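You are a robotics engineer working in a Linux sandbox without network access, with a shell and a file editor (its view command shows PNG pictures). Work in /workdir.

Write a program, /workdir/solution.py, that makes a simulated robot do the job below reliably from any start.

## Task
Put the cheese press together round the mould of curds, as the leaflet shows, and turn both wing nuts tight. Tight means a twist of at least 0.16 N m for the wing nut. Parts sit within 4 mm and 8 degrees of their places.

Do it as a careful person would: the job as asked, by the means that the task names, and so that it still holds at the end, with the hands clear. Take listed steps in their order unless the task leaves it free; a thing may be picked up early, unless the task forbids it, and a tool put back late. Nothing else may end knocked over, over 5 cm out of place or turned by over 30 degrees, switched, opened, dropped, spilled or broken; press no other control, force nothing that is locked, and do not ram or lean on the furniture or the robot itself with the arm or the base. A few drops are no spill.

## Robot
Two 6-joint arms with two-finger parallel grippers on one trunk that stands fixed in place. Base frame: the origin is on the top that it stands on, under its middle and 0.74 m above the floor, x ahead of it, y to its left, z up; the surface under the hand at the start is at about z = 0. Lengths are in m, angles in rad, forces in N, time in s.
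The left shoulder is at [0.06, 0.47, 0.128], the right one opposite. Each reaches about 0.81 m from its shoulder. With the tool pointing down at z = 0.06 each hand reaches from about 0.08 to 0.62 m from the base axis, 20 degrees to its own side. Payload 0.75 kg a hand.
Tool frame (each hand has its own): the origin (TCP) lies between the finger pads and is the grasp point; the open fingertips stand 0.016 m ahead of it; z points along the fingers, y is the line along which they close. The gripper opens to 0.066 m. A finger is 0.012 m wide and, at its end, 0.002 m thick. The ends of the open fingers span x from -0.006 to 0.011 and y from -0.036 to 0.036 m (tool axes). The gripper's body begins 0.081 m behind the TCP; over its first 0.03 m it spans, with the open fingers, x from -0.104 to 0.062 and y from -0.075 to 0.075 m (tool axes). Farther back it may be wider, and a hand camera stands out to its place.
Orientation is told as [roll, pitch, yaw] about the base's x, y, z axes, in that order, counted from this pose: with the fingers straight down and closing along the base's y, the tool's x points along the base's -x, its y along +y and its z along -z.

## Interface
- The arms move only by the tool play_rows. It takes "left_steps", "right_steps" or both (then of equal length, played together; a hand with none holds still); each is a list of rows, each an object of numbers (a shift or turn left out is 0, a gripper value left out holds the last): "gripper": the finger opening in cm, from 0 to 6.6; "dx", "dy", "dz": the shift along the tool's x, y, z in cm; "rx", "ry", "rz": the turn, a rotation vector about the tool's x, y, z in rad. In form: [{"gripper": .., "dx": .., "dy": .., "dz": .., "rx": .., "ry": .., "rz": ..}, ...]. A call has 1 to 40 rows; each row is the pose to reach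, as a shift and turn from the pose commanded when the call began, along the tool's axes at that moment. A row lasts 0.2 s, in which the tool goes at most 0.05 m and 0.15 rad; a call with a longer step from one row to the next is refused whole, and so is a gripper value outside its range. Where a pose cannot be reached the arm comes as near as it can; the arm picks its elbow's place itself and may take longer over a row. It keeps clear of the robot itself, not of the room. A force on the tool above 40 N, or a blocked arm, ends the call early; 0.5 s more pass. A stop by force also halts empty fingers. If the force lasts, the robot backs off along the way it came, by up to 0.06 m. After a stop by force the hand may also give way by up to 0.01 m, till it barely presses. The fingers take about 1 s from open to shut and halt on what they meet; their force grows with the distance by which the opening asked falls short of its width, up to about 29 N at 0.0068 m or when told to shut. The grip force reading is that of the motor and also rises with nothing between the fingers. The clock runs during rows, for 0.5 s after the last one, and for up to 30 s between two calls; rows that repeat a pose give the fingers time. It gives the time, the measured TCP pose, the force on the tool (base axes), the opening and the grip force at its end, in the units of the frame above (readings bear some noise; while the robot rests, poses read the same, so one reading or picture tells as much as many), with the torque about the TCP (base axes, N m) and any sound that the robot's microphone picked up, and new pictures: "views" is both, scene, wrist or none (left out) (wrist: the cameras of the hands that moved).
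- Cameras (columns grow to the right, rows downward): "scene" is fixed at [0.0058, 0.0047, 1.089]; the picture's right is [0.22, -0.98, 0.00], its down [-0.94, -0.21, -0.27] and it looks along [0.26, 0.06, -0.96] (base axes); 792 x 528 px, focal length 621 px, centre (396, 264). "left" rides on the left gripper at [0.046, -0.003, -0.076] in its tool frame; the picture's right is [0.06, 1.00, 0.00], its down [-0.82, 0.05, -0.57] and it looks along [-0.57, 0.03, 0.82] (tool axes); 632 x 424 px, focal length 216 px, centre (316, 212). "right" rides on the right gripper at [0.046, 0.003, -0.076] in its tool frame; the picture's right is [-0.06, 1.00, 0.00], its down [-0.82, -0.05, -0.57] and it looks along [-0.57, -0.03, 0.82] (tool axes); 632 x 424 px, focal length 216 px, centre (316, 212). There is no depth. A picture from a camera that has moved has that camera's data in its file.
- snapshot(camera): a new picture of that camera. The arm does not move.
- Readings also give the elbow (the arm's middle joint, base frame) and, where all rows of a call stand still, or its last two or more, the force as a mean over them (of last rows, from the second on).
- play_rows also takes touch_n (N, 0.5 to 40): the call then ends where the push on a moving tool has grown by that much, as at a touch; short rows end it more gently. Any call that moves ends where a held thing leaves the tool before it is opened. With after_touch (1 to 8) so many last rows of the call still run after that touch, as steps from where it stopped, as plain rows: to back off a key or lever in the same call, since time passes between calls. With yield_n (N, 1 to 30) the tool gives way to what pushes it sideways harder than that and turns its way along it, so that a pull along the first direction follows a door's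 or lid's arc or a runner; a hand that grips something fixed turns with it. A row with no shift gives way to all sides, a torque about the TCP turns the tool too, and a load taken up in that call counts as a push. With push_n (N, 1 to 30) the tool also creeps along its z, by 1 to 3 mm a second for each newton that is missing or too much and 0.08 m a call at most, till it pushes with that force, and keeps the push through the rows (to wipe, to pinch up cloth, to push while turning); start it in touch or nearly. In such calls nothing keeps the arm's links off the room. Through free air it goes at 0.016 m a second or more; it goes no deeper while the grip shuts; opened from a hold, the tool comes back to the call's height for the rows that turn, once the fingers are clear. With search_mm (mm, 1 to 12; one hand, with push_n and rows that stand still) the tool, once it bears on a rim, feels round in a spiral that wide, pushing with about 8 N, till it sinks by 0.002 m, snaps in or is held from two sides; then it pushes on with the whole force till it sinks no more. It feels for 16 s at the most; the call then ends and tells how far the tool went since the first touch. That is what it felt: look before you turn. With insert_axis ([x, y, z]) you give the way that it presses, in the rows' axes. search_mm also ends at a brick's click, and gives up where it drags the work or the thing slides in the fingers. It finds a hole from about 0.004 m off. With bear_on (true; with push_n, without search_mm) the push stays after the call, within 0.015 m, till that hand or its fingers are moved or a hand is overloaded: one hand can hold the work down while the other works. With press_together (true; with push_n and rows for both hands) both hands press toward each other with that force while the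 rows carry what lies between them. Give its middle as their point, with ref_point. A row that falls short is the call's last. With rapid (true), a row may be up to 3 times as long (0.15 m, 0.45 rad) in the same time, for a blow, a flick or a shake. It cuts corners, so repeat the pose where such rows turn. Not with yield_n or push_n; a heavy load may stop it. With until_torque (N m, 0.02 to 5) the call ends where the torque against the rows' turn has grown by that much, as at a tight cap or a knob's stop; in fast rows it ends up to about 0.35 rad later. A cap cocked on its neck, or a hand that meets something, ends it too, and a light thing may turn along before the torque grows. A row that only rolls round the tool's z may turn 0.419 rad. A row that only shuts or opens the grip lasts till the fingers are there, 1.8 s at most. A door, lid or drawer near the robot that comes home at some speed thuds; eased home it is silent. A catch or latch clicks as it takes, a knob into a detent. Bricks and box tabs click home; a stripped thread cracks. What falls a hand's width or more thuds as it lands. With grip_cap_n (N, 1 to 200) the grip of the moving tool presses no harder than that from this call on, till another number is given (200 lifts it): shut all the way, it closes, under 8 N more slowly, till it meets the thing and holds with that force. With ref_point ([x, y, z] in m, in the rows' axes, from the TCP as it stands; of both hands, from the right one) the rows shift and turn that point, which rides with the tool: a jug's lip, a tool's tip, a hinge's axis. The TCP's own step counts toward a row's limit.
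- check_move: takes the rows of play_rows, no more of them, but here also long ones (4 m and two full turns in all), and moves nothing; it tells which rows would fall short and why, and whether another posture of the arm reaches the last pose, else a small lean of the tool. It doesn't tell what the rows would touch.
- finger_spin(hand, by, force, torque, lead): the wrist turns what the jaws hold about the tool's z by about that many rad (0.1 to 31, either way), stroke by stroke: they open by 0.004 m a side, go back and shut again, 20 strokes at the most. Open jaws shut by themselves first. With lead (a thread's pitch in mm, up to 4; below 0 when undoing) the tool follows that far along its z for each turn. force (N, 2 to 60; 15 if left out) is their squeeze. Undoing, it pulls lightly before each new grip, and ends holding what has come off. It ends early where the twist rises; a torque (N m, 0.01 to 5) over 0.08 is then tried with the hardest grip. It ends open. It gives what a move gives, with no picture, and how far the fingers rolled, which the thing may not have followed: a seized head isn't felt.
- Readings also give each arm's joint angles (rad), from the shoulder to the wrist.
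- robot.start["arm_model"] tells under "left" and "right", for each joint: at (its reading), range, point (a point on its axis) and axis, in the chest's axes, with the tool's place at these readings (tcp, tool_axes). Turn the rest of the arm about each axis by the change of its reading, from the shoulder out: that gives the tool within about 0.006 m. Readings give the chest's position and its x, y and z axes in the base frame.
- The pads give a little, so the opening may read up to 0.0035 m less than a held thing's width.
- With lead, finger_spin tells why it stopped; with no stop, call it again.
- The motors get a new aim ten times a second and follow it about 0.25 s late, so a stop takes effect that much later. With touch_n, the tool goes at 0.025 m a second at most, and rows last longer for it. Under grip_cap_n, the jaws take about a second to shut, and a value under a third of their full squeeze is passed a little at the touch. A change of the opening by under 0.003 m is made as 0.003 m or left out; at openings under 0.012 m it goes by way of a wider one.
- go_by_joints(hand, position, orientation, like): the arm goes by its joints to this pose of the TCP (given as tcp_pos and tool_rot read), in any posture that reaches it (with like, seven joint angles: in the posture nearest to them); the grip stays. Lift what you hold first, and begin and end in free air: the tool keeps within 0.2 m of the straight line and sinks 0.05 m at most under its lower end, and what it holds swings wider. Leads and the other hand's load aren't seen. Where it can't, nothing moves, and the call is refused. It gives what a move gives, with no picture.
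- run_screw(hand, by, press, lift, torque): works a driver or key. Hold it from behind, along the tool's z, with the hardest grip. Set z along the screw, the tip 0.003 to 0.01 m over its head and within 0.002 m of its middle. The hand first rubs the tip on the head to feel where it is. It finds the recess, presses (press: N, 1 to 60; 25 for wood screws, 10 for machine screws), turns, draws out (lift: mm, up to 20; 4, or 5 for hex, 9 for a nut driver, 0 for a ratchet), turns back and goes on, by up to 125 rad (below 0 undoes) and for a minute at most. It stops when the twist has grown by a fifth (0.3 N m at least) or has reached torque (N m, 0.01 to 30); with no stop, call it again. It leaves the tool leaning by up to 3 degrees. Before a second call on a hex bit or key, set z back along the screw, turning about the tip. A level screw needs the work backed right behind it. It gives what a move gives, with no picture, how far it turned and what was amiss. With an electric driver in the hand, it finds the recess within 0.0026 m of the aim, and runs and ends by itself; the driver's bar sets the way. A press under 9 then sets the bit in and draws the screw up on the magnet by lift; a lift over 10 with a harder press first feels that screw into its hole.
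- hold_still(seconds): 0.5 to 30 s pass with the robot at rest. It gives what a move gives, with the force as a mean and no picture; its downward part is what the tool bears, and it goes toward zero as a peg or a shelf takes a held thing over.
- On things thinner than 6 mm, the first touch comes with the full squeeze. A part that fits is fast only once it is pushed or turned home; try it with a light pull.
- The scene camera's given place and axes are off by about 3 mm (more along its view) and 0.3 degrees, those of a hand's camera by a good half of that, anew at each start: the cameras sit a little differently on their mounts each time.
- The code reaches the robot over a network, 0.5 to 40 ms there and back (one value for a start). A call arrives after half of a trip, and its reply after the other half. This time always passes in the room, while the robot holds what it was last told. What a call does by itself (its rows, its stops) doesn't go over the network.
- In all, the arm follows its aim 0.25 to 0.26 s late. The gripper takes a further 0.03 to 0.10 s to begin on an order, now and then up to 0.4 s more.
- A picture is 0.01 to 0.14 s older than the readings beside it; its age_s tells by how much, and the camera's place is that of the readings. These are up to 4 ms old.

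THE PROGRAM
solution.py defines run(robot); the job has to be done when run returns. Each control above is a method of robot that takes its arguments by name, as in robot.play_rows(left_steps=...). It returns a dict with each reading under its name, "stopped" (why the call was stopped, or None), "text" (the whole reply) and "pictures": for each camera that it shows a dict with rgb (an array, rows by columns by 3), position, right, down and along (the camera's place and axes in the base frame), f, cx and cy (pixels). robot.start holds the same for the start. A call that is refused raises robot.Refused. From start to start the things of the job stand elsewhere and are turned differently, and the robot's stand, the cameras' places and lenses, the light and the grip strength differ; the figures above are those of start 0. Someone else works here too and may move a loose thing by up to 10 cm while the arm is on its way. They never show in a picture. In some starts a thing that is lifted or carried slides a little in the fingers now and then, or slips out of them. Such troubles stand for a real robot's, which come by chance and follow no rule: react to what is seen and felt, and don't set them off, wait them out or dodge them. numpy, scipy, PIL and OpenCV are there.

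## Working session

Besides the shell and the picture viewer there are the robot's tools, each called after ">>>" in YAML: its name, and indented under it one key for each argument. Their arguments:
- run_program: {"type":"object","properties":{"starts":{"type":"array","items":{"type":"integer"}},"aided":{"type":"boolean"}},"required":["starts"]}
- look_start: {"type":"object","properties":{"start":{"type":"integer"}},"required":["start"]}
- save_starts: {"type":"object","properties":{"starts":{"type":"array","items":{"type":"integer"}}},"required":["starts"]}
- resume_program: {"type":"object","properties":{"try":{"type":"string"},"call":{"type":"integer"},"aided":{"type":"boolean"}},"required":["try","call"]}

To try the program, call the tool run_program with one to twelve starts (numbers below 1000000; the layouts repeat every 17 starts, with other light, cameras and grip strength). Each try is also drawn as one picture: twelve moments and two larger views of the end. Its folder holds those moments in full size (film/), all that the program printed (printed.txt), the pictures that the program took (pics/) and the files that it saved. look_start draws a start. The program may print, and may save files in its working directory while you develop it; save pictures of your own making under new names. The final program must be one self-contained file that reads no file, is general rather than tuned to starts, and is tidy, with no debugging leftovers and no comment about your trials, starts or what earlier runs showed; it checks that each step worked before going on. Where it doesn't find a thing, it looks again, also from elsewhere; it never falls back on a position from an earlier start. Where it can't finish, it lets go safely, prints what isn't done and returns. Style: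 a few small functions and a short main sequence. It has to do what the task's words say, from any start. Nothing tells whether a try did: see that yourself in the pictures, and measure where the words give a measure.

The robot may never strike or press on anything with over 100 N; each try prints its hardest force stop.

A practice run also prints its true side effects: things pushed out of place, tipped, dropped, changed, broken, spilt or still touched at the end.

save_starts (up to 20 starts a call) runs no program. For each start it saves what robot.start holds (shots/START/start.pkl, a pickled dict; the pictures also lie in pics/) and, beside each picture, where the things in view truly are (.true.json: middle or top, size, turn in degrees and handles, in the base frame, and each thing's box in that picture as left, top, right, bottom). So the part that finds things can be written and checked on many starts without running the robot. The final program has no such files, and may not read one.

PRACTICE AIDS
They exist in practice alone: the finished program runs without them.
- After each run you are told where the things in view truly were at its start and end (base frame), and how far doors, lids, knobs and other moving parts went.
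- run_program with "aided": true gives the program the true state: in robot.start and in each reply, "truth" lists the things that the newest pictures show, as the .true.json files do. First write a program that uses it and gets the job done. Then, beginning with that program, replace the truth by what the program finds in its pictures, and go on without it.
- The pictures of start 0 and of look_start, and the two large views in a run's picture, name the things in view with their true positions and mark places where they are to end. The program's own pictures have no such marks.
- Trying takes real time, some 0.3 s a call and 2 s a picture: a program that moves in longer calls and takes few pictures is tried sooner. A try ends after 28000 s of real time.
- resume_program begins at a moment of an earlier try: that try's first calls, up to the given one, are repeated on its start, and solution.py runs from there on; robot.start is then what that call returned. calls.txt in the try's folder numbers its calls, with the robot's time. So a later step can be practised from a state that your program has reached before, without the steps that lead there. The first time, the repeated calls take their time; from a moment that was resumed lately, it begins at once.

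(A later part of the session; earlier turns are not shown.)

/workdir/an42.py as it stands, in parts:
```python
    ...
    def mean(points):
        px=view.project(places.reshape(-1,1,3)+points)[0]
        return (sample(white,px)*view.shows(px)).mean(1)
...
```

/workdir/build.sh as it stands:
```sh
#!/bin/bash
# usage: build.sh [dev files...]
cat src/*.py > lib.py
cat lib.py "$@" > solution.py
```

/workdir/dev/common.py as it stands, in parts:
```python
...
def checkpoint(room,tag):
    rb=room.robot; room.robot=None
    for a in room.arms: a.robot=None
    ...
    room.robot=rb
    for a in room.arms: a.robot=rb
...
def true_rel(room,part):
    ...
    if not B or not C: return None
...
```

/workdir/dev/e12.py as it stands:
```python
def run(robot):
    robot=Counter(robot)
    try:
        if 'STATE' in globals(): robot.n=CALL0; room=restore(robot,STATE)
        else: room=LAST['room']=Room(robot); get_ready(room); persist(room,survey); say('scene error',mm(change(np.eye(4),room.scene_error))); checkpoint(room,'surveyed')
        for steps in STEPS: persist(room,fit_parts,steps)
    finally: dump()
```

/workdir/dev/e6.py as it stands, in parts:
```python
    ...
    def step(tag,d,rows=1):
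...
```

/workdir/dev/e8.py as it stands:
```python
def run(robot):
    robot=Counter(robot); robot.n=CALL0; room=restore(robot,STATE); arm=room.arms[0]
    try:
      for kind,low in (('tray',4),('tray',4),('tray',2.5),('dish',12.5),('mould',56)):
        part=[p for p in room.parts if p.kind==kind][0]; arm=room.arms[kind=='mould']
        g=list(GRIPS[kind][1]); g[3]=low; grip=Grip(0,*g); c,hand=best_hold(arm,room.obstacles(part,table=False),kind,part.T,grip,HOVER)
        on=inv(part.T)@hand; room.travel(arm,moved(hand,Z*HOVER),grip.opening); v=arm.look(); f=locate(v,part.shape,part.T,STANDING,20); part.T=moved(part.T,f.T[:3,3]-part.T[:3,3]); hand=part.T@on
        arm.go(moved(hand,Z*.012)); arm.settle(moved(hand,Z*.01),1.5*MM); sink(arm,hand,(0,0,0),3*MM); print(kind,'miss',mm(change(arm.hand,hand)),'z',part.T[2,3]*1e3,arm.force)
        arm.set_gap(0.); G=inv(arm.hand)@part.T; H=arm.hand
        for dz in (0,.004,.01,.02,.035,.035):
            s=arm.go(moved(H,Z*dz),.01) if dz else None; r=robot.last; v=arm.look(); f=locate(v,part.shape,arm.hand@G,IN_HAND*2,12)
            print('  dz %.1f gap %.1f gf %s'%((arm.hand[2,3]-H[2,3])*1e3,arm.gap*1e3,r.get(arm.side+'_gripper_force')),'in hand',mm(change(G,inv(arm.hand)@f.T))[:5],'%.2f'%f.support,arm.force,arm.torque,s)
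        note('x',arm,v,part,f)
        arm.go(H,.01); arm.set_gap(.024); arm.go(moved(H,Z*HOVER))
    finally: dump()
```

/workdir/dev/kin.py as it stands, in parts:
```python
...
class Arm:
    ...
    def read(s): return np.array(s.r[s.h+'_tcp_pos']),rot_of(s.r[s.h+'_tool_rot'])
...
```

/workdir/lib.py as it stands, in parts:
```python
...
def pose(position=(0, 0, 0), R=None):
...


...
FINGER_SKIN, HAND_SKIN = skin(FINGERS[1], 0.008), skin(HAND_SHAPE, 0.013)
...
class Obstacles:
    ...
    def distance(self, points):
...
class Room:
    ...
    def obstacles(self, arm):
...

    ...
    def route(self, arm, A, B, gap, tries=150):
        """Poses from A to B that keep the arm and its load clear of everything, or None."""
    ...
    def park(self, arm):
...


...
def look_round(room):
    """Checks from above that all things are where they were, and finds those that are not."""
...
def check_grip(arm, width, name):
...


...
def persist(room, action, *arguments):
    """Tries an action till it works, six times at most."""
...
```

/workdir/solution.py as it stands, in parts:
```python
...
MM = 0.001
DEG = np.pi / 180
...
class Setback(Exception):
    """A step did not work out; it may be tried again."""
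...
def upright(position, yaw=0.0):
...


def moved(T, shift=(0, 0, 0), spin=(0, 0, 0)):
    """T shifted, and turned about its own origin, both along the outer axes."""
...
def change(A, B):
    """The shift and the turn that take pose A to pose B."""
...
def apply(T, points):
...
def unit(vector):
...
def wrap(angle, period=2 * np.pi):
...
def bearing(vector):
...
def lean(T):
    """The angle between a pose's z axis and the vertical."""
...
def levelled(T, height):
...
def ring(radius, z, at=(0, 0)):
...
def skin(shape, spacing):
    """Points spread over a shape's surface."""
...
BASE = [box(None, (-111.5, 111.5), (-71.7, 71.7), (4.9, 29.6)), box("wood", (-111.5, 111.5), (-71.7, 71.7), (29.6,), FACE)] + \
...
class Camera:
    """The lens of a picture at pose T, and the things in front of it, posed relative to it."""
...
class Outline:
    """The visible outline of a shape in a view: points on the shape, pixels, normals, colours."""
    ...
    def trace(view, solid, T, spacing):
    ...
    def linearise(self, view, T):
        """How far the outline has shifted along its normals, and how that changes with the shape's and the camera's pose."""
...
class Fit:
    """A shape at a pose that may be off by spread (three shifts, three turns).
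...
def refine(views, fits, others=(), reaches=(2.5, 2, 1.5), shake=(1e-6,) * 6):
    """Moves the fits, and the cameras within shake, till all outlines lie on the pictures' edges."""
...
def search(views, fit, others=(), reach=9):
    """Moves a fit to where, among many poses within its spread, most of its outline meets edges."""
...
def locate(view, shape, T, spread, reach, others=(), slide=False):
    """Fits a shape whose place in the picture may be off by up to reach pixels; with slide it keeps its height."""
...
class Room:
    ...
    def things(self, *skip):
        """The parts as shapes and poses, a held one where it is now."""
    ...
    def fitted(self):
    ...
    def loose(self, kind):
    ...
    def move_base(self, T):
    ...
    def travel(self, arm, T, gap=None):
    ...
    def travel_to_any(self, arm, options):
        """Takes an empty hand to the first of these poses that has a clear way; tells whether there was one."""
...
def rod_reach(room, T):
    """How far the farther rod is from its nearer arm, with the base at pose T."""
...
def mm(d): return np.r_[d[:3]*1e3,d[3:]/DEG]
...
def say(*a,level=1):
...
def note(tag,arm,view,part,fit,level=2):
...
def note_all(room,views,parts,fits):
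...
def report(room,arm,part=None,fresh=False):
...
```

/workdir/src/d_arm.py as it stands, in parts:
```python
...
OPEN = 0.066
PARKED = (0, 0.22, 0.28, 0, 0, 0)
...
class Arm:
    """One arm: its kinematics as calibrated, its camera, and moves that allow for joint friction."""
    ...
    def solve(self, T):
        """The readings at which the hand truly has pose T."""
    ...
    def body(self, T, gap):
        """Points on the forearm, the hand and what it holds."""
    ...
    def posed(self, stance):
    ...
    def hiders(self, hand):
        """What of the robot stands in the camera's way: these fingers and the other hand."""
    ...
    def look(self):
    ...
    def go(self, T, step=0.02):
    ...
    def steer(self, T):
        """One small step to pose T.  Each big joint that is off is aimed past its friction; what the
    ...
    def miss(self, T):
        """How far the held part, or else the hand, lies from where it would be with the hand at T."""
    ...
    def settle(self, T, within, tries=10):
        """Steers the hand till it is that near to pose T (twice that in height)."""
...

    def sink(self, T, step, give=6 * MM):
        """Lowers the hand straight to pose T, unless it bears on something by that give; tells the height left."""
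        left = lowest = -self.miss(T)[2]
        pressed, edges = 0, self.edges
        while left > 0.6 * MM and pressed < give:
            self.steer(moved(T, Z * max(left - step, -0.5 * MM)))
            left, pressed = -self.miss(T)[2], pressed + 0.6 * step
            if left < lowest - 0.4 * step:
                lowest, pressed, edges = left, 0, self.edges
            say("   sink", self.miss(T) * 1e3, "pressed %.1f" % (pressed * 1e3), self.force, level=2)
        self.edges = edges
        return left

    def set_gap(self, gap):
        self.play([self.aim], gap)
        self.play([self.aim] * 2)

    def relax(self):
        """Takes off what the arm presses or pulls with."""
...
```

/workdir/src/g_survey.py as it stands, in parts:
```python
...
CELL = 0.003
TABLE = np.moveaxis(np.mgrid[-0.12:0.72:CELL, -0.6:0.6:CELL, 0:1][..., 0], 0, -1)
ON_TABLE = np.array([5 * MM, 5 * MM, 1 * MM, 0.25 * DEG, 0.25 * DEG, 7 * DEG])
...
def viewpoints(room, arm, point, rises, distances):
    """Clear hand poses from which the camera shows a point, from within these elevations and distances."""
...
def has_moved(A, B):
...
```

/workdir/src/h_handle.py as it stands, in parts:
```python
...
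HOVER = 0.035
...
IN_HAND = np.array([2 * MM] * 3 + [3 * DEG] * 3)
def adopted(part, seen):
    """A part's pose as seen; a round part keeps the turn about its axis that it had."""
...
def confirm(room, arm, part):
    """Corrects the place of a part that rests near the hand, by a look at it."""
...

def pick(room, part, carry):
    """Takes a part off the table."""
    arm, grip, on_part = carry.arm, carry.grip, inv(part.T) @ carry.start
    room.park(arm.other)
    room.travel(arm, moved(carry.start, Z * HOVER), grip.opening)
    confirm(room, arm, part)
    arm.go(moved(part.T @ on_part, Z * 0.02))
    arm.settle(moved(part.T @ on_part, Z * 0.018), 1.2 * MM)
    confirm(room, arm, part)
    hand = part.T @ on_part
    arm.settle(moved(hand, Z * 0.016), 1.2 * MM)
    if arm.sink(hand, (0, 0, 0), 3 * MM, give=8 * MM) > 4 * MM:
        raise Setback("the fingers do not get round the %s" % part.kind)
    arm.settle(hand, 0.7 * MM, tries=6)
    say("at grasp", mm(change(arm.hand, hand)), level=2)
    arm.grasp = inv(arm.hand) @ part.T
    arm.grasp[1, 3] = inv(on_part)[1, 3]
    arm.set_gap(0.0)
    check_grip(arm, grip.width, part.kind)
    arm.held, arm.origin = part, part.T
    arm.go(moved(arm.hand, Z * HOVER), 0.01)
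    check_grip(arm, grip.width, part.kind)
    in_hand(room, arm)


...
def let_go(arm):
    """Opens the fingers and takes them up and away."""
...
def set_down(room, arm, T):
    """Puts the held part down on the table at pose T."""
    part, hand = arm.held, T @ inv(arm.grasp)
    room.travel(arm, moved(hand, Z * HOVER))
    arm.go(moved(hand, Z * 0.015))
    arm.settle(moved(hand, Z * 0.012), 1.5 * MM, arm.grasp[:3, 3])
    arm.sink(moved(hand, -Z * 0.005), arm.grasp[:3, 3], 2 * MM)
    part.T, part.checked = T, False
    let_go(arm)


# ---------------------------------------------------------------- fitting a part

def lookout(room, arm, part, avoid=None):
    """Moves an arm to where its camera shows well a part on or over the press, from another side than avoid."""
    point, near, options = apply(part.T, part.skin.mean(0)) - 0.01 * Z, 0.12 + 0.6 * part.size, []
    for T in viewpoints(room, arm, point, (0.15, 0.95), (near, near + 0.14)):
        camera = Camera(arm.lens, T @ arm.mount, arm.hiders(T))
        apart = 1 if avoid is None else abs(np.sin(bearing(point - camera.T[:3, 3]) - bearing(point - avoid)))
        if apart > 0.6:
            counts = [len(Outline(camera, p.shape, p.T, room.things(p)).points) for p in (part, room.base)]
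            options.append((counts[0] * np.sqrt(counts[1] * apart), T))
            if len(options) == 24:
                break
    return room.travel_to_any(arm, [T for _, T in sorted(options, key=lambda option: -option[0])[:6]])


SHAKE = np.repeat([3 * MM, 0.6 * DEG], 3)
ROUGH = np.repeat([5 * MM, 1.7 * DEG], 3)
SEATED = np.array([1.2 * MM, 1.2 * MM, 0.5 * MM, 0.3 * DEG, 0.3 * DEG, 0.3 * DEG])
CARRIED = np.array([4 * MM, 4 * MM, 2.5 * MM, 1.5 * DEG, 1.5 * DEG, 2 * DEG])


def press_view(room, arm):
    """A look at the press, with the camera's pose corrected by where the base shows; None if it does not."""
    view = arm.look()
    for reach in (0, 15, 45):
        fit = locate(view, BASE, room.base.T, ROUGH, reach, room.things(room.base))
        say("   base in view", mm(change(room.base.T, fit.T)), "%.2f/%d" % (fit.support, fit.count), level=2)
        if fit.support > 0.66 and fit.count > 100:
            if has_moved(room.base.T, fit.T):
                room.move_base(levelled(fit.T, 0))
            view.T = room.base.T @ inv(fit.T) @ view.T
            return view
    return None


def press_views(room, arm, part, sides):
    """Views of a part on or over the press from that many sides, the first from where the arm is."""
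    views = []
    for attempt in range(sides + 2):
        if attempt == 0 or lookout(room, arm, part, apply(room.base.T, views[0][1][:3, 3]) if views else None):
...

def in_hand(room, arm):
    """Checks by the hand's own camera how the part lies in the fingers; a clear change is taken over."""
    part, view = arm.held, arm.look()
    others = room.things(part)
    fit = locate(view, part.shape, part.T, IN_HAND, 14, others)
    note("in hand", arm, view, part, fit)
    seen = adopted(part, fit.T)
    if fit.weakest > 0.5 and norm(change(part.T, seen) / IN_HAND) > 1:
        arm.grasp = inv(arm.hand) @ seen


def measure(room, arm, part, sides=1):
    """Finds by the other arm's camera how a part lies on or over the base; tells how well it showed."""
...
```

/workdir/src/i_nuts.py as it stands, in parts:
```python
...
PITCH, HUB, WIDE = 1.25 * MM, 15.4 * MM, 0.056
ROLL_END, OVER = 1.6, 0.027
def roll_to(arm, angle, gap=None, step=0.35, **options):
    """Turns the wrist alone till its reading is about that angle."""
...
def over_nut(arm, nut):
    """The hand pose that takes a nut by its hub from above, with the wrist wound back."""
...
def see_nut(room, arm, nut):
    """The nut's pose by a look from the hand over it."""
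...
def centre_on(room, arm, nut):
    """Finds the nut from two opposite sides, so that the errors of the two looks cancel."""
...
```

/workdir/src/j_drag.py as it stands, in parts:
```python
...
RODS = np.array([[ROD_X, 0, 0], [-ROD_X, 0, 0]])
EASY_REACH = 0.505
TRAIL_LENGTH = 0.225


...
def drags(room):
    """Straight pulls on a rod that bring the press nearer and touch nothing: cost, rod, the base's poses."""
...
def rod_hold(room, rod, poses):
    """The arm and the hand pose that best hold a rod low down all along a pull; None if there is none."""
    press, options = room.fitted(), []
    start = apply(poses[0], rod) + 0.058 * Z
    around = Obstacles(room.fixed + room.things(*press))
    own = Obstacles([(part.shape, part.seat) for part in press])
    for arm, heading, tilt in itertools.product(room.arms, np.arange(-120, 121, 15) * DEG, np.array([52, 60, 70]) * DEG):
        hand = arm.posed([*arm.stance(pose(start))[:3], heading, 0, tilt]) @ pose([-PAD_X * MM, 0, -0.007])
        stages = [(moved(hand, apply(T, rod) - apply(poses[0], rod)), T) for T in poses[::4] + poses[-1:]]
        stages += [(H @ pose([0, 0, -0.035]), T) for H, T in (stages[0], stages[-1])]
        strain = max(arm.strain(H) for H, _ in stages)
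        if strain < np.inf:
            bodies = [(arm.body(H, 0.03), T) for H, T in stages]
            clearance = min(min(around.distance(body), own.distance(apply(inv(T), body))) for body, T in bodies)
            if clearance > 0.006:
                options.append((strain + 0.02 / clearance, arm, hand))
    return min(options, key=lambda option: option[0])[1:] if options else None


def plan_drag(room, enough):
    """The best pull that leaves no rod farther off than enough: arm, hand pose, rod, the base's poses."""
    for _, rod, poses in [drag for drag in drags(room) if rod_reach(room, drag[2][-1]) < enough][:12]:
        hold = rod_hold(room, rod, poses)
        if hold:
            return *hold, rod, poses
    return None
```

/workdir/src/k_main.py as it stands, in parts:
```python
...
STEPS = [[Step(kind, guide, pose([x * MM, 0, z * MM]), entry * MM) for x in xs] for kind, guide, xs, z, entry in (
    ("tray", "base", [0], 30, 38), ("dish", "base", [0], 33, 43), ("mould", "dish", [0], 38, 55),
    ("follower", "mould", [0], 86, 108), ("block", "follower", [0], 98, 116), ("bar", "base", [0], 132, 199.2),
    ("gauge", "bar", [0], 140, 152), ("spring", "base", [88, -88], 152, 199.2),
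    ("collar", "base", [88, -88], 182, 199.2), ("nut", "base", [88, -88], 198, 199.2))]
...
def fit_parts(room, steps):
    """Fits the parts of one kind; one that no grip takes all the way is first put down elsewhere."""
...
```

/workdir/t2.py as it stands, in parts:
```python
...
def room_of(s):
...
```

```bash
cd /workdir && python - <<'E'
s=open('src/d_arm.py').read()
a=s.index("    def sink("); b=s.index("    def set_gap")
s=s[:a]+'''    def sink(self, T, step):
        """Lowers the hand straight to pose T, unless it comes to bear on something; tells the height left."""
        left = lowest = -self.miss(T)[2]
        pressed, edges, free = 0, self.edges, None
        while left > 0.6 * MM and pressed < 5 * MM:
            self.steer(moved(T, Z * max(left - step, -0.5 * MM)))
            left, pressed = -self.miss(T)[2], pressed + 0.6 * step
            say("   sink", self.miss(T) * 1e3, "pressed %.1f" % (pressed * 1e3), self.force, level=2)
            if left < lowest - 0.4 * step:
                lowest, pressed, edges = left, 0, self.edges
            if free is None or not pressed:
                free = self.force[2]
            elif self.force[2] > free + 7:
                break
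        self.edges = edges
        return left

'''+s[b:]
open('src/d_arm.py','w').write(s)

s=open('src/h_handle.py').read()
s=s.replace('''    arm.go(moved(part.T @ on_part, Z * 0.02))
    arm.settle(moved(part.T @ on_part, Z * 0.018), 1.2 * MM)
    confirm(room, arm, part)
    hand = part.T @ on_part
    arm.settle(moved(hand, Z * 0.016), 1.2 * MM)
    if arm.sink(hand, (0, 0, 0), 3 * MM, give=8 * MM) > 4 * MM:
        raise Setback("the fingers do not get round the %s" % part.kind)
    arm.settle(hand, 0.7 * MM, tries=6)
''','''    arm.go(moved(part.T @ on_part, Z * 0.02))
    confirm(room, arm, part)
    hand = part.T @ on_part
    arm.settle(moved(hand, Z * 0.018), 1.2 * MM)
    left = arm.sink(hand, 3 * MM)
    if left > 4.5 * MM:
        raise Setback("the fingers do not get round the %s" % part.kind)
    arm.settle(moved(hand, Z * max(left, 0)), 0.7 * MM, tries=5)
''')
s=s.replace('''    arm.go(moved(hand, Z * 0.015))
    arm.settle(moved(hand, Z * 0.012), 1.5 * MM, arm.grasp[:3, 3])
    arm.sink(moved(hand, -Z * 0.005), arm.grasp[:3, 3], 2 * MM)
''','''    arm.go(moved(hand, Z * 0.012))
    arm.sink(moved(hand, -Z * 0.005), 2 * MM)
''')
a=s.index('# ---------------------------------------------------------------- fitting a part')
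s=s[:a]+'''# ---------------------------------------------------------------- fitting a part

SHAKE = np.repeat([3 * MM, 0.6 * DEG], 3)
ROUGH = np.repeat([5 * MM, 1.7 * DEG], 3)
SEATED = np.array([1.2 * MM, 1.2 * MM, 0.5 * MM, 0.3 * DEG, 0.3 * DEG, 0.3 * DEG])
CARRIED = np.array([2.5 * MM, 2.5 * MM, 2 * MM, 1.2 * DEG, 1.2 * DEG, 1.5 * DEG])
PECKS = [np.zeros(3), *ring(1.8, 0)[::4] * MM]


def telling(room, camera, part):
    """What a camera would learn about where a part is relative to the base, as an information matrix."""
    own, base = (Outline(camera, p.shape, p.T, room.things(p)).linearise(camera, p.T)[1] for p in (part, room.base))
    shift, eye = own[:, :3], np.vstack([own[:, 6:], base[:, 6:]])
    coupled = shift.T @ own[:, 6:]
    information = shift.T @ shift - coupled @ inv(eye.T @ eye + np.diag(ROUGH ** -2)) @ coupled.T
    ray = unit(part.T[:3, 3] - camera.T[:3, 3])
    across = np.eye(3) - np.outer(ray, ray)
    return across @ information @ across / 9 * (len(base) > 110)


def lookout(room, arm, part, known):
    """Moves an arm to where its camera adds most to what is known about a part's place, unless it is there."""
    def doubt(T):
        return np.trace(inv(known + telling(room, Camera(arm.lens, T @ arm.mount, arm.hiders(T)), part))[:2, :2])

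    point, near = apply(part.T, part.skin.mean(0)) - 0.02 * Z, 0.11 + 0.4 * part.size
    poses = itertools.islice(viewpoints(room, arm, point, (0.1, 1.0), (near, near + 0.18)), 30)
    options, present = sorted(((doubt(T), T) for T in poses), key=lambda option: option[0]), doubt(arm.hand)
    say("   lookout", len(options), "now %.1f" % (present ** .5 * 1e3), np.array([d for d, _ in options[:4]]) ** .5 * 1e3, level=2)
    room.travel_to_any(arm, [T for doubt, T in options[:8] if doubt < 0.8 * present])


def press_view(room, arm):
    """A look at the press, with the camera's pose corrected by where the base shows; None if it does not."""
    view = arm.look()
    for reach in (0, 15, 45):
        fit = locate(view, BASE, room.base.T, ROUGH, reach, room.things(room.base))
        say("   base in view", mm(change(room.base.T, fit.T)), "%.2f/%d" % (fit.support, fit.count), level=2)
        if fit.support > 0.66 and fit.count > 100:
            if has_moved(room.base.T, fit.T):
                room.move_base(levelled(fit.T, 0))
            view.T = room.base.T @ inv(fit.T) @ view.T
            return view
    return None


def press_views(room, arm, part):
    """Two views from different sides of a part on or over the press."""
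    room.things()
    views, known = [], np.diag(CARRIED[:3] ** -2)
    for _ in range(4):
        lookout(room, arm, part, known)
        known = known + telling(room, Camera(arm.lens, arm.hand @ arm.mount, arm.hiders(arm.hand)), part)
        if view := press_view(room, arm):
            views.append((view, inv(room.base.T) @ view.T))
        if len(views) == 2:
            for view, on_base in views:
                view.T = room.base.T @ on_base
            return [view for view, _ in views]
    raise Setback("the base does not show where it should be")


def measure(room, arm, part):
    """Finds by the other arm's camera how a part lies on or over the base, and checks the parts under it."""
    views = press_views(room, arm.other, part)
    parts = [*room.fitted(), part]
    fits = [Fit(p.shape, p.T, CARRIED if p is part else SEATED * (1e-3 if p is room.base else 1)) for p in parts]
    for p, fit in zip(parts[1:], fits[1:]):
        search(views, fit, room.things(p))
    refine(views, fits, room.things(*parts), shake=SHAKE)
    note_all(room, views, parts, fits)
    for p, fit in zip(parts[1:-1], fits[1:-1]):
        if fit.weakest > 0.55 and fit.count > 150:
            p.seat = levelled(inv(room.base.T) @ adopted(p, fit.T), p.seat[2, 3])
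    room.move_base(room.base.T)
    if fits[-1].support < 0.4:
        raise Setback("the %s does not show where it should be" % part.kind)
    part.T = adopted(part, fits[-1].T)
    if arm.held:
        arm.grasp = inv(arm.hand) @ part.T


def lined_up(room, arm, planned, place, height):
    """The hand pose near the planned one that holds the part over a place on the base, at that height."""
    T = inv(room.base.T) @ planned @ arm.grasp
    yaw = bearing(T[:, 0]) - (wrap(bearing(T[:, 0]), np.pi) if arm.held.kind in ("bar", "gauge") else 0)
    return room.base.T @ upright([*place[:2, 3], height], yaw) @ inv(arm.grasp)


def sits(room, part, seat):
    """Whether a part lies at its seat on the base."""
    T = inv(room.base.T) @ part.T
    return norm(T[:2, 3] - seat[:2, 3]) < 3.5 * MM and abs(T[2, 3] - seat[2, 3]) < 3.5 * MM and lean(T) < 5 * DEG


def lower(arm, entry, seated):
    """Lowers the held part through the hand poses at its guide's entry and at its seat; tells whether it got there.

    Wherever it comes to bear too soon, it is lifted a little and tried beside that spot.
    """
    depth, above = entry[2, 3] - seated[2, 3], 0.004
    for shift in PECKS:
        arm.settle(moved(entry, shift + Z * above), 0.7 * MM)
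        left = arm.sink(moved(entry, shift - Z * 0.006), 1.5 * MM) + depth - 0.006
        if left < depth - 0.005:
            left = arm.sink(moved(seated, shift - Z * 0.006), 3 * MM) - 0.006
        say("   peck", shift[:2] * 1e3, "left %.1f" % (left * 1e3))
        if left < 3 * MM:
            return True
        above = left - depth + 0.004
    return False


def catch_thread(arm, entry, seated):
    """Sets the held nut on its rod, here and there, till a light pull shows that the thread holds it."""
    for shift in PECKS:
        arm.settle(moved(entry, shift + Z * 0.001), 0.7 * MM)
        arm.settle(moved(entry, shift + Z * 0.004), 0.5 * MM)
        left = arm.sink(moved(seated, shift - Z * 0.006), 1 * MM)
        report(LAST["room"], arm, fresh=True)
        start, edges = arm.hand, arm.edges
        for k in range(PULLS):
            arm.steer(moved(start, Z * 0.002))
            say("   pull", (arm.hand - start)[:3, 3] * 1e3, arm.force)
        arm.edges = edges
        say("   peck", shift[:2] * 1e3, "left %.1f" % (left * 1e3))
        if left > 1.5 * MM and arm.hand[2, 3] - start[2, 3] < 1.3 * MM:
            return True
    return False


PULLS = 3


def insert(room, arm, planned, step):
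    """Brings the held part to its seat, lets go of it there and checks that it stays."""
    part, guide = arm.held, next(part for part in room.fitted() if part.kind == step.guide)

    def at(height, place=None):
        return lined_up(room, arm, planned, guide.seat @ step.seat if place is None else place, height)

    room.travel(arm, at(step.entry + HOVER))
    for _ in range(3):
        in_hand(room, arm)
        arm.go(at(step.entry + 0.012))
        arm.settle(at(step.entry + 0.009), 1.5 * MM)
        measure(room, arm, part)
        report(room, arm)
        if (catch_thread if part.kind == "nut" else lower)(arm, at(step.entry), at(step.seat[2, 3], step.seat)):
            break
        room.things()
        arm.go(moved(arm.hand, Z * (step.entry + 0.025 - part.T[2, 3])), 0.01)
    else:
        raise Setback("the %s does not go in" % part.kind)
    room.things()
    part.T = room.base.T @ upright(step.seat[:3, 3], bearing((inv(room.base.T) @ part.T)[:, 0]))
    let_go(arm)
    measure(room, arm, part)
    report(room, arm, part)
    if not sits(room, part, step.seat):
        raise Setback("the %s does not sit in its place" % part.kind)
    part.seat = levelled(inv(room.base.T) @ part.T, step.seat[2, 3])
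    room.move_base(room.base.T)


'''
s=s.replace('''def pick(room, part, carry):''','''def in_hand(room, arm):
    """Checks by the hand's own camera how the part lies in the fingers; a clear change is taken over."""
    part, view = arm.held, arm.look()
    others = room.things(part)
    fit = locate(view, part.shape, part.T, IN_HAND, 14, others)
    note("in hand", arm, view, part, fit)
    seen = adopted(part, fit.T)
    if fit.weakest > 0.5 and norm(change(part.T, seen) / IN_HAND) > 1:
        arm.grasp = inv(arm.hand) @ seen


def pick(room, part, carry):''')
open('src/h_handle.py','w').write(s)
s=open('src/k_main.py').read()
s=s.replace('("gauge", "bar", [0], 140, 152)','("gauge", "bar", [0], 132, 152)')
open('src/k_main.py','w').write(s)
s=open('src/g_survey.py').read()
s=s.replace("-0.12:0.72:CELL, -0.6:0.6:CELL","-0.12:0.72:CELL, -0.6:0.6:CELL")
open('src/g_survey.py','w').write(s)
E
./mk.sh 027_start5 373 dev/e12.py; cat > t4.py <<'E'
from t2 import *
import solution
def job(s):
    room=room_of(s); out=[]; t0=time.time()
    solution.find=lambda room,kind: room.loose(kind); solution.look_round=lambda r:0; solution.checkpoint=lambda *a:0; solution.note_plan=lambda *a:0
    def follow(self,poses,gap=None): self.q=self.solve(poses[-1])
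    Arm.follow=follow
    def pick(room,part,c): c.arm.held=part; c.arm.grasp=inv(c.start)@part.T; c.arm.gap=c.grip.width; c.arm.other.gap=OPEN
    def insert(room,arm,end,step):
        part=arm.held; arm.q=arm.solve(moved(end,Z*(step.entry-step.seat[2,3]+.009))); room.things(); known=np.diag(CARRIED[:3]**-2); o=arm.other
        for k in range(2): lookout(room,o,part,known); known=known+telling(room,Camera(o.lens,o.hand@o.mount,o.hiders(o.hand)),part)
        out.append('%s %.2f'%(part.kind[:3],np.trace(inv(known)[:2,:2])**.5*1e3)); arm.held=None; part.seat=step.seat; room.move_base(room.base.T)
        for a in room.arms: a.q=a.solve(a.posed(PARKED))
    def set_down(room,arm,T): arm.held.T=T; arm.held=None
    solution.pick,solution.insert,solution.set_down=pick,insert,set_down
    for steps in STEPS:
        try: fit_parts(room,steps)
        except (Setback,IndexError) as e: out.append('FAIL %r'%e)
    return '%d %s | %.2f %.0fs'%(s,' '.join(out),rod_reach(room,room.base.T),time.time()-t0)
if __name__=='__main__':
    for r in Pool(2).map(job,list(map(int,sys.argv[1:])) or range(17)): print(r)
E
time python t4.py 0 1 2 5 9 12 13 14
```

```text
0 tra 1.26 dis 0.55 mou 1.16 fol 0.64 blo 0.70 bar 1.56 gau 0.99 spr 1.23 spr 1.71 col 1.99 col 1.75 nut 1.94 nut 1.27 | 0.59 58s
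1 tra 0.70 dis 1.54 mou 0.98 fol 1.41 blo 1.51 bar 1.28 gau 1.16 spr 1.83 spr 1.64 col 2.05 col 1.84 nut 1.88 nut 2.01 | 0.64 61s
2 tra 0.54 dis 0.83 mou 0.57 fol 1.16 blo 1.63 bar 2.00 gau 0.77 spr 1.39 spr 1.39 col 1.76 col 1.51 nut 1.78 nut 1.59 | 0.53 57s
5 tra 0.61 dis 0.59 mou 0.61 fol 0.82 blo 1.71 bar 1.98 gau 0.98 spr 1.12 spr 1.67 col 1.40 col 1.54 nut 1.18 nut 1.36 | 0.45 54s
9 tra 0.38 dis 1.30 mou 1.12 fol 0.76 blo 1.38 bar 1.94 gau 1.16 spr 1.49 spr 1.33 col 1.32 col 1.71 nut 2.15 nut 2.00 | 0.63 57s
12 tra 0.57 dis 0.47 mou 0.46 fol 1.53 blo 0.66 bar 1.82 gau 1.30 spr 1.27 spr 1.62 col 1.35 col 1.77 nut 1.77 nut 1.23 | 0.60 45s
13 tra 0.60 dis 0.52 mou 1.36 fol 1.44 blo 1.65 bar 1.92 gau 1.66 spr 0.99 spr 1.50 col 1.66 col 1.89 nut 1.36 nut 1.81 | 0.45 54s
14 tra 0.66 dis 0.51 mou 0.58 fol 0.76 blo 0.98 bar 1.77 gau 0.93 spr 1.12 spr 1.00 col 2.13 col 1.28 nut 1.69 nut 1.51 | 0.44 53s
real	3m48.737s
user	7m20.296s
sys	0m0.353s
```

>>> resume_program:
  try: "027_start5"
  call: 373
  aided: true

```text
start 5: the program crashed; ended at 1118 s after 220 calls; force stops 0; side effects: none; picture: runs/031_start5/film.png
truly, at the start (base frame, m): cheese press base middle [0.268, 0.017, 0.1], turned -90.0 degrees; drip tray middle [0.551, 0.378, 0.007], turned 179.0 degrees; draining dish middle [0.169, 0.316, 0.011], turned 104.0 degrees; curd mould middle [0.282, -0.239, 0.035], turned 174.0 degrees; wooden follower middle [0.451, 0.049, 0.015], turned 95.0 degrees; pusher block middle [0.409, -0.203, 0.017], turned -161.0 degrees; pressure bar middle [0.114, 0.094, 0.01], turned 108.0 degrees; pressure gauge middle [0.355, 0.375, 0.036], turned -90.0 degrees; press spring middle [0.321, 0.202, 0.015], turned -83.0 degrees; brass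 collar middle [0.467, 0.137, 0.004], turned 171.0 degrees; press spring middle [0.025, -0.14, 0.015], turned -132.0 degrees; brass collar middle [0.123, -0.157, 0.004], turned -57.0 degrees; wing nut middle [0.378, 0.18, 0.008], turned -155.0 degrees; wing nut middle [0.212, -0.33, 0.008], turned 28.0 degrees; leaflet middle [0.636, -0.008, 0.133], turned -93.0 degrees
truly, at the end (base frame, m): cheese press base middle [0.268, 0.017, 0.1], turned -90.0 degrees; drip tray middle [0.267, 0.017, 0.037], turned 148.0 degrees; draining dish middle [0.266, 0.017, 0.044], turned 30.0 degrees; curd mould middle [0.28, -0.24, 0.035], turned 173.0 degrees; wooden follower middle [0.264, 0.019, 0.053], turned 62.0 degrees; pusher block middle [0.267, 0.016, 0.077], turned -134.0 degrees; pressure bar middle [0.114, 0.094, 0.01], turned 108.0 degrees; pressure gauge middle [0.355, 0.375, 0.036], turned -90.0 degrees; press spring middle [0.321, 0.202, 0.015], turned -83.0 degrees; brass collar middle [0.467, 0.137, 0.004], turned 171.0 degrees; press spring middle [0.025, -0.14, 0.015], turned -132.0 degrees; brass collar middle [0.123, -0.157, 0.004], turned -57.0 degrees; wing nut middle [0.378, 0.18, 0.008], turned -155.0 degrees; wing nut middle [0.212, -0.33, 0.008], turned 28.0 degrees
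## block right cost 2.6 pick [-7.  0. 12.] put [-6.  0. 12.] 
[1] pick block: moved [ 0.24  1.15 -0.33  0.   -0.02 -1.48] sup 0.07/0.06 n 196
Setback: the block is not where it was
   call 380 log 2
[2] near block [ 397. -286.] lean 0 score 0.42 off 6
## block right cost 3.1 pick [3. 0. 0.] put [-6.  0.  0.] 
[7] 2 views bas 0.91/0.86/835 tra 0.87/0.79/302 dis 0.69/0.52/206 mou 0.18/0.15/436 fol 0.00/0.00/0 blo 0.57/0.48/132 moved [-0.25  0.16  1.14  1.62 -2.03 -0.47]
   believed [  0.7  -1.4 125.8  -1.5   2.  -60.1] true [  0.  -1. 125. 163. -41.]
   peck [0. 0.] left -6.9
[8] 2 views bas 0.92/0.90/805 tra 0.87/0.81/282 dis 0.71/0.60/206 mou 0.15/0.11/434 fol 0.00/0.00/0 blo 0.18/0.09/107 moved [ 0.93  4.32 -0.64  0.66  0.7  -0.33]
Setback: the block does not show where it should be
   call 446 log 9
Setback: no block can be found
   call 525 log 9
Setback: no block can be found
   call 593 log 9
Traceback (most recent call last):
  File "solution.py", line 1675, in persist
    return action(room, *arguments)
  File "solution.py", line 1625, in fit_parts
    part, step, starts, ends = choose(room, steps)
                               ~~~~~~^^^^^^^^^^^^^
  File "solution.py", line 1607, in choose
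    parts = find(room, steps[0].kind)
  File "solution.py", line 1077, in find
    raise Setback("no %s can be found" % kind)
<run_path>.Setback: no block can be found

During handling of the above exception, another exception occurred:

Traceback (most recent call last):
  File "solution.py", line 1777, in run
    for steps in STEPS: persist(room,fit_parts,steps)
                        ~~~~~~~^^^^^^^^^^^^^^^^^^^^^^
  File "solution.py", line 1678, in persist
    note_setback(room)
    ~~~~~~~~~~~~^^^^^^
  File "solution.py", line 1768, in note_setback
    if LAST['setbacks']>LAST.get('limit',3): raise SystemError('too many setbacks')
                                             ^^^^^^^^^^^^^^^^^^^^^^^^^^^^^^^^^^^^^^
SystemError: too many setbacks
```

```bash
cd /workdir && cat >> src/i_nuts.py <<'E'
def stroke(arm, nut):
    """Turns a nut on by half a turn, or till it is tight; tells whether it is."""
    arm.settle(over_nut(arm, nut), 0.8 * MM)
    arm.set_gap(0.0)
    check_grip(arm, HUB, "wing nut")
    start, tight, seen = arm.q[5], False, []
    parts = 2 if nut.T[2, 3] > 0.192 else 6
    for k in range(parts):
        roll_to(arm, start + np.pi * (k + 1) / parts)
        seen.append("%.2f/%.0f" % (arm.torque[2], (arm.aim[5] - arm.q[5]) * 1e3))
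        if abs(arm.torque[2]) > 0.45:
            tight = True
            break
    turned = arm.q[5] - start
    nut.T = moved(nut.T, -Z * PITCH * turned / (2 * np.pi), -Z * turned)
    say("   z %.1f gap %.1f" % (nut.T[2, 3] * 1e3, arm.gap * 1e3), *seen, arm.force.round())
    arm.set_gap(WIDE)
    roll_to(arm, arm.solve(over_nut(arm, nut))[5])
    return tight


def turn_nut(room, nut, strokes):
    """Turns a nut on by that many strokes at most; tells after how many it was tight, or None."""
    arm, tight = min(room.arms, key=lambda arm: norm((arm.shoulder - nut.T[:3, 3])[:2])), None
    room.park(arm.other)
    room.travel(arm, moved(over_nut(arm, nut), Z * OVER), WIDE)
    centre_on(room, arm, nut)
    arm.settle(moved(over_nut(arm, nut), Z * 0.02), 1.5 * MM)
    arm.sink(over_nut(arm, nut), 3 * MM)
    for count in range(strokes):
        if stroke(arm, nut):
            tight = count
        slip = change(nut.T, see_nut(room, arm, nut))
        nut.T = moved(nut.T, spin=slip[3:])
        nut.seat = inv(room.base.T) @ nut.T
        say("      seen", mm(slip)[[0, 1, 5]].round(1), np.round(true_rel(room, nut), 0) if true_rel(room, nut) is not None else None)
        if tight is not None:
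            break
    arm.go(moved(arm.hand, Z * OVER), 0.01)
    return tight


def tighten(room):
    """Turns both nuts down by turns, so that the bar stays level, till neither goes any farther."""
    nuts = [part for part in room.fitted() if part.kind == "nut"]
    for round_ in range(12):
        done = [turn_nut(room, nut, 14 if round_ == 0 else 6) for nut in nuts]
        checkpoint(room, "round")
        if done == [0, 0]:
            return
    raise Setback("the wing nuts do not come tight")


E
python - <<'E'
s=open('/workdir/src/j_drag.py').read()
s=s.replace("EASY_REACH = 0.505","EASY_REACH, FULL_REACH = 0.475, 0.5")
a=s.index("def plan_drag")
s=s[:a]+'''def plan_drag(room):
    """The best pull for which an arm can hold the rod: arm, hand pose, rod, the base's poses."""
    for _, rod, poses in drags(room)[:120]:
        if hold := rod_hold(room, rod, poses):
            return *hold, rod, poses
    raise Setback("the press cannot be brought within reach")


def draw_nearer(room):
    """Slides the press by one of its rods till a hand can stand upright over each nut."""
    for _ in range(5):
        look_round(room)
        if rod_reach(room, room.base.T) < FULL_REACH:
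            return
        arm, hand, rod, poses = plan_drag(room)
        say("## drag", arm.side, "%.3f > %.3f" % (rod_reach(room, poses[0]), rod_reach(room, poses[-1])), len(poses))
        room.travel(arm, hand @ BACK, 0.03)
        arm.go(hand, 0.01)
        arm.settle(hand, 1.5 * MM)
        arm.set_gap(0.0)
        check_grip(arm, 7.5 * MM, "rod")
        arm.go(moved(hand, apply(poses[-1], rod) - apply(poses[0], rod)), 0.005)
        arm.relax()
        room.move_base(poses[min(round(norm((arm.hand - hand)[:2, 3]) / 0.01), len(poses) - 1)])
        arm.set_gap(0.03)
        arm.go(arm.hand @ BACK, 0.01)
    raise Setback("the press does not come within reach")


'''
s=s.replace("H @ pose([0, 0, -0.035])","H @ BACK").replace("TRAIL_LENGTH = 0.225","TRAIL_LENGTH = 0.225\nBACK = pose([0, 0, -0.035])")
open('/workdir/src/j_drag.py','w').write(s)
s=open('/workdir/dev/e12.py').read()
s=s.replace("persist(room,fit_parts,steps)\n","persist(room,fit_parts,steps)\n        persist(room,draw_nearer); persist(room,tighten)\n")
open('/workdir/dev/e12.py','w').write(s)
E
./build.sh dev/common.py dev/e12.py; cat > t5.py <<'E'
from t2 import *
def job(s):
    room=room_of(s); out=[]; t0=time.time()
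    for steps in STEPS:
        for st,p in zip(steps,room.loose(steps[0].kind)): p.seat=st.seat
    room.move_base(room.base.T)
    while rod_reach(room,room.base.T)>FULL_REACH and len(out)<4:
        try: arm,hand,rod,poses=plan_drag(room)
        except Setback as e: out.append('FAIL'); break
        r=room.route(arm,arm.posed(PARKED),hand@BACK,.03); room.move_base(poses[-1]); r2=room.route(arm,moved(hand,apply(poses[-1],rod)-apply(poses[0],rod))@BACK,arm.posed(PARKED),OPEN)
        out.append('%s %.3f>%.3f %dcm yaw%.0f %s'%(arm.side,rod_reach(room,poses[0]),rod_reach(room,poses[-1]),len(poses)-1,change(poses[0],poses[-1])[5]/DEG,(bool(r),bool(r2))))
    for nut in [p for p in room.fitted() if p.kind=='nut']:
        arm=min(room.arms,key=lambda arm: norm((arm.shoulder-nut.T[:3,3])[:2])); T=moved(over_nut(arm,nut),Z*OVER); ob=room.obstacles(arm)
        out.append('%s %s post %.2f clear %.0f'%(arm.side[0],bool(room.route(arm,arm.posed(PARKED),T,WIDE)),norm(nut.T[:2,3]),1e3*min(ob.distance(arm.body(moved(T,-Z*.045,Z*a),WIDE)[:len(HAND_SKIN)]) for a in np.arange(0,6.3,.3))))
    return '%d %s %.0fs'%(s,' | '.join(out),time.time()-t0)
if __name__=='__main__':
    for r in Pool(2).map(job,list(map(int,sys.argv[1:])) or range(17)): print(r)
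E
time python t5.py
```

```text
0 FAIL | l False post 0.49 clear 40 | l True post 0.32 clear 40 47s
1 FAIL | l False post 0.50 clear 40 | r True post 0.50 clear 40 41s
2 FAIL | r True post 0.36 clear 40 | l False post 0.31 clear 40 44s
3 FAIL | l True post 0.23 clear 40 | l False post 0.40 clear 40 48s
4 FAIL | r False post 0.38 clear 40 | l True post 0.39 clear 40 41s
5 r True post 0.28 clear 40 | l True post 0.29 clear 40 0s
6 FAIL | r False post 0.50 clear 40 | r True post 0.32 clear 40 48s
7 FAIL | r True post 0.37 clear 40 | l False post 0.35 clear 40 42s
8 FAIL | r True post 0.24 clear 40 | r False post 0.42 clear 40 46s
9 FAIL | r False post 0.52 clear 40 | r True post 0.36 clear 40 47s
10 FAIL | l False post 0.48 clear 40 | l True post 0.31 clear 40 49s
11 FAIL | l False post 0.49 clear 40 | r True post 0.37 clear 40 45s
12 FAIL | l True post 0.34 clear 40 | l False post 0.51 clear 40 42s
13 r True post 0.23 clear 40 | l True post 0.27 clear 40 0s
14 r True post 0.20 clear 40 | l True post 0.25 clear 40 0s
15 FAIL | r True post 0.38 clear 40 | l True post 0.40 clear 40 44s
16 r True post 0.34 clear 40 | l True post 0.34 clear 40 0s
real	5m19.470s
user	9m51.368s
sys	0m0.457s
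```

```bash
cd /workdir && ls && wc -l src/*.py dev/*.py && cat build.sh mk.sh
```

```text
an1.py
an10.py
an11.py
an12.py
an13.py
an14.py
an15.py
an16.py
an17.py
an18.py
an19.py
an2.py
an20.py
an21.py
an22.py
an3.py
an30.py
an31.py
an32.py
an33.pkl
an33.py
an34.py
an35.py
an36.py
an37.py
an38.py
an39.py
an4.py
an40.py
an41.py
an42.py
an43.py
an44.py
an45.py
an46.py
an5.py
an6.py
an7.py
an8.py
an9.py
build.sh
dbg.py
dev
fit11.pkl
fit16.pkl
fit3.pkl
fit4.pkl
fit5.pkl
lay.py
lib.py
mk.sh
pics
runs
sheet.py
shots
show.py
solution.py
src
start0
t1.py
t2.py
t3.py
t4.py
t5.py
v
    91 src/a_geo.py
   103 src/b_shapes.py
   249 src/c_sight.py
   275 src/d_arm.py
   128 src/e_room.py
    67 src/f_calibrate.py
   210 src/g_survey.py
   359 src/h_handle.py
    94 src/i_nuts.py
    88 src/j_drag.py
    91 src/k_main.py
     3 dev/_state.py
    88 dev/common.py
    28 dev/e1.py
    17 dev/e10.py
    19 dev/e11.py
     8 dev/e12.py
    18 dev/e13.py
    27 dev/e2.py
    26 dev/e3.py
    44 dev/e5.py
    12 dev/e6.py
    25 dev/e7.py
    15 dev/e8.py
    22 dev/e9.py
    63 dev/kin.py
    82 dev/vis.py
  2252 total
#!/bin/bash
# usage: build.sh [dev files...]
cat src/*.py > lib.py
cat lib.py "$@" > solution.py
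#!/bin/bash
# usage: mk.sh run_dir call devfile...   (embeds the saved state for resume_program)
python - "$1" "$2" > dev/_state.py <<'P'
import sys,base64,zlib
print("import base64,zlib\nSTATE=pickle.loads(zlib.decompress(base64.b64decode(%r)))\nCALL0=%s"%(base64.b64encode(zlib.compress(open('runs/%s/state_%s.pkl'%tuple(sys.argv[1:]),'rb').read())),sys.argv[2]))
P
shift 2; ./build.sh dev/common.py dev/_state.py "$@"
```

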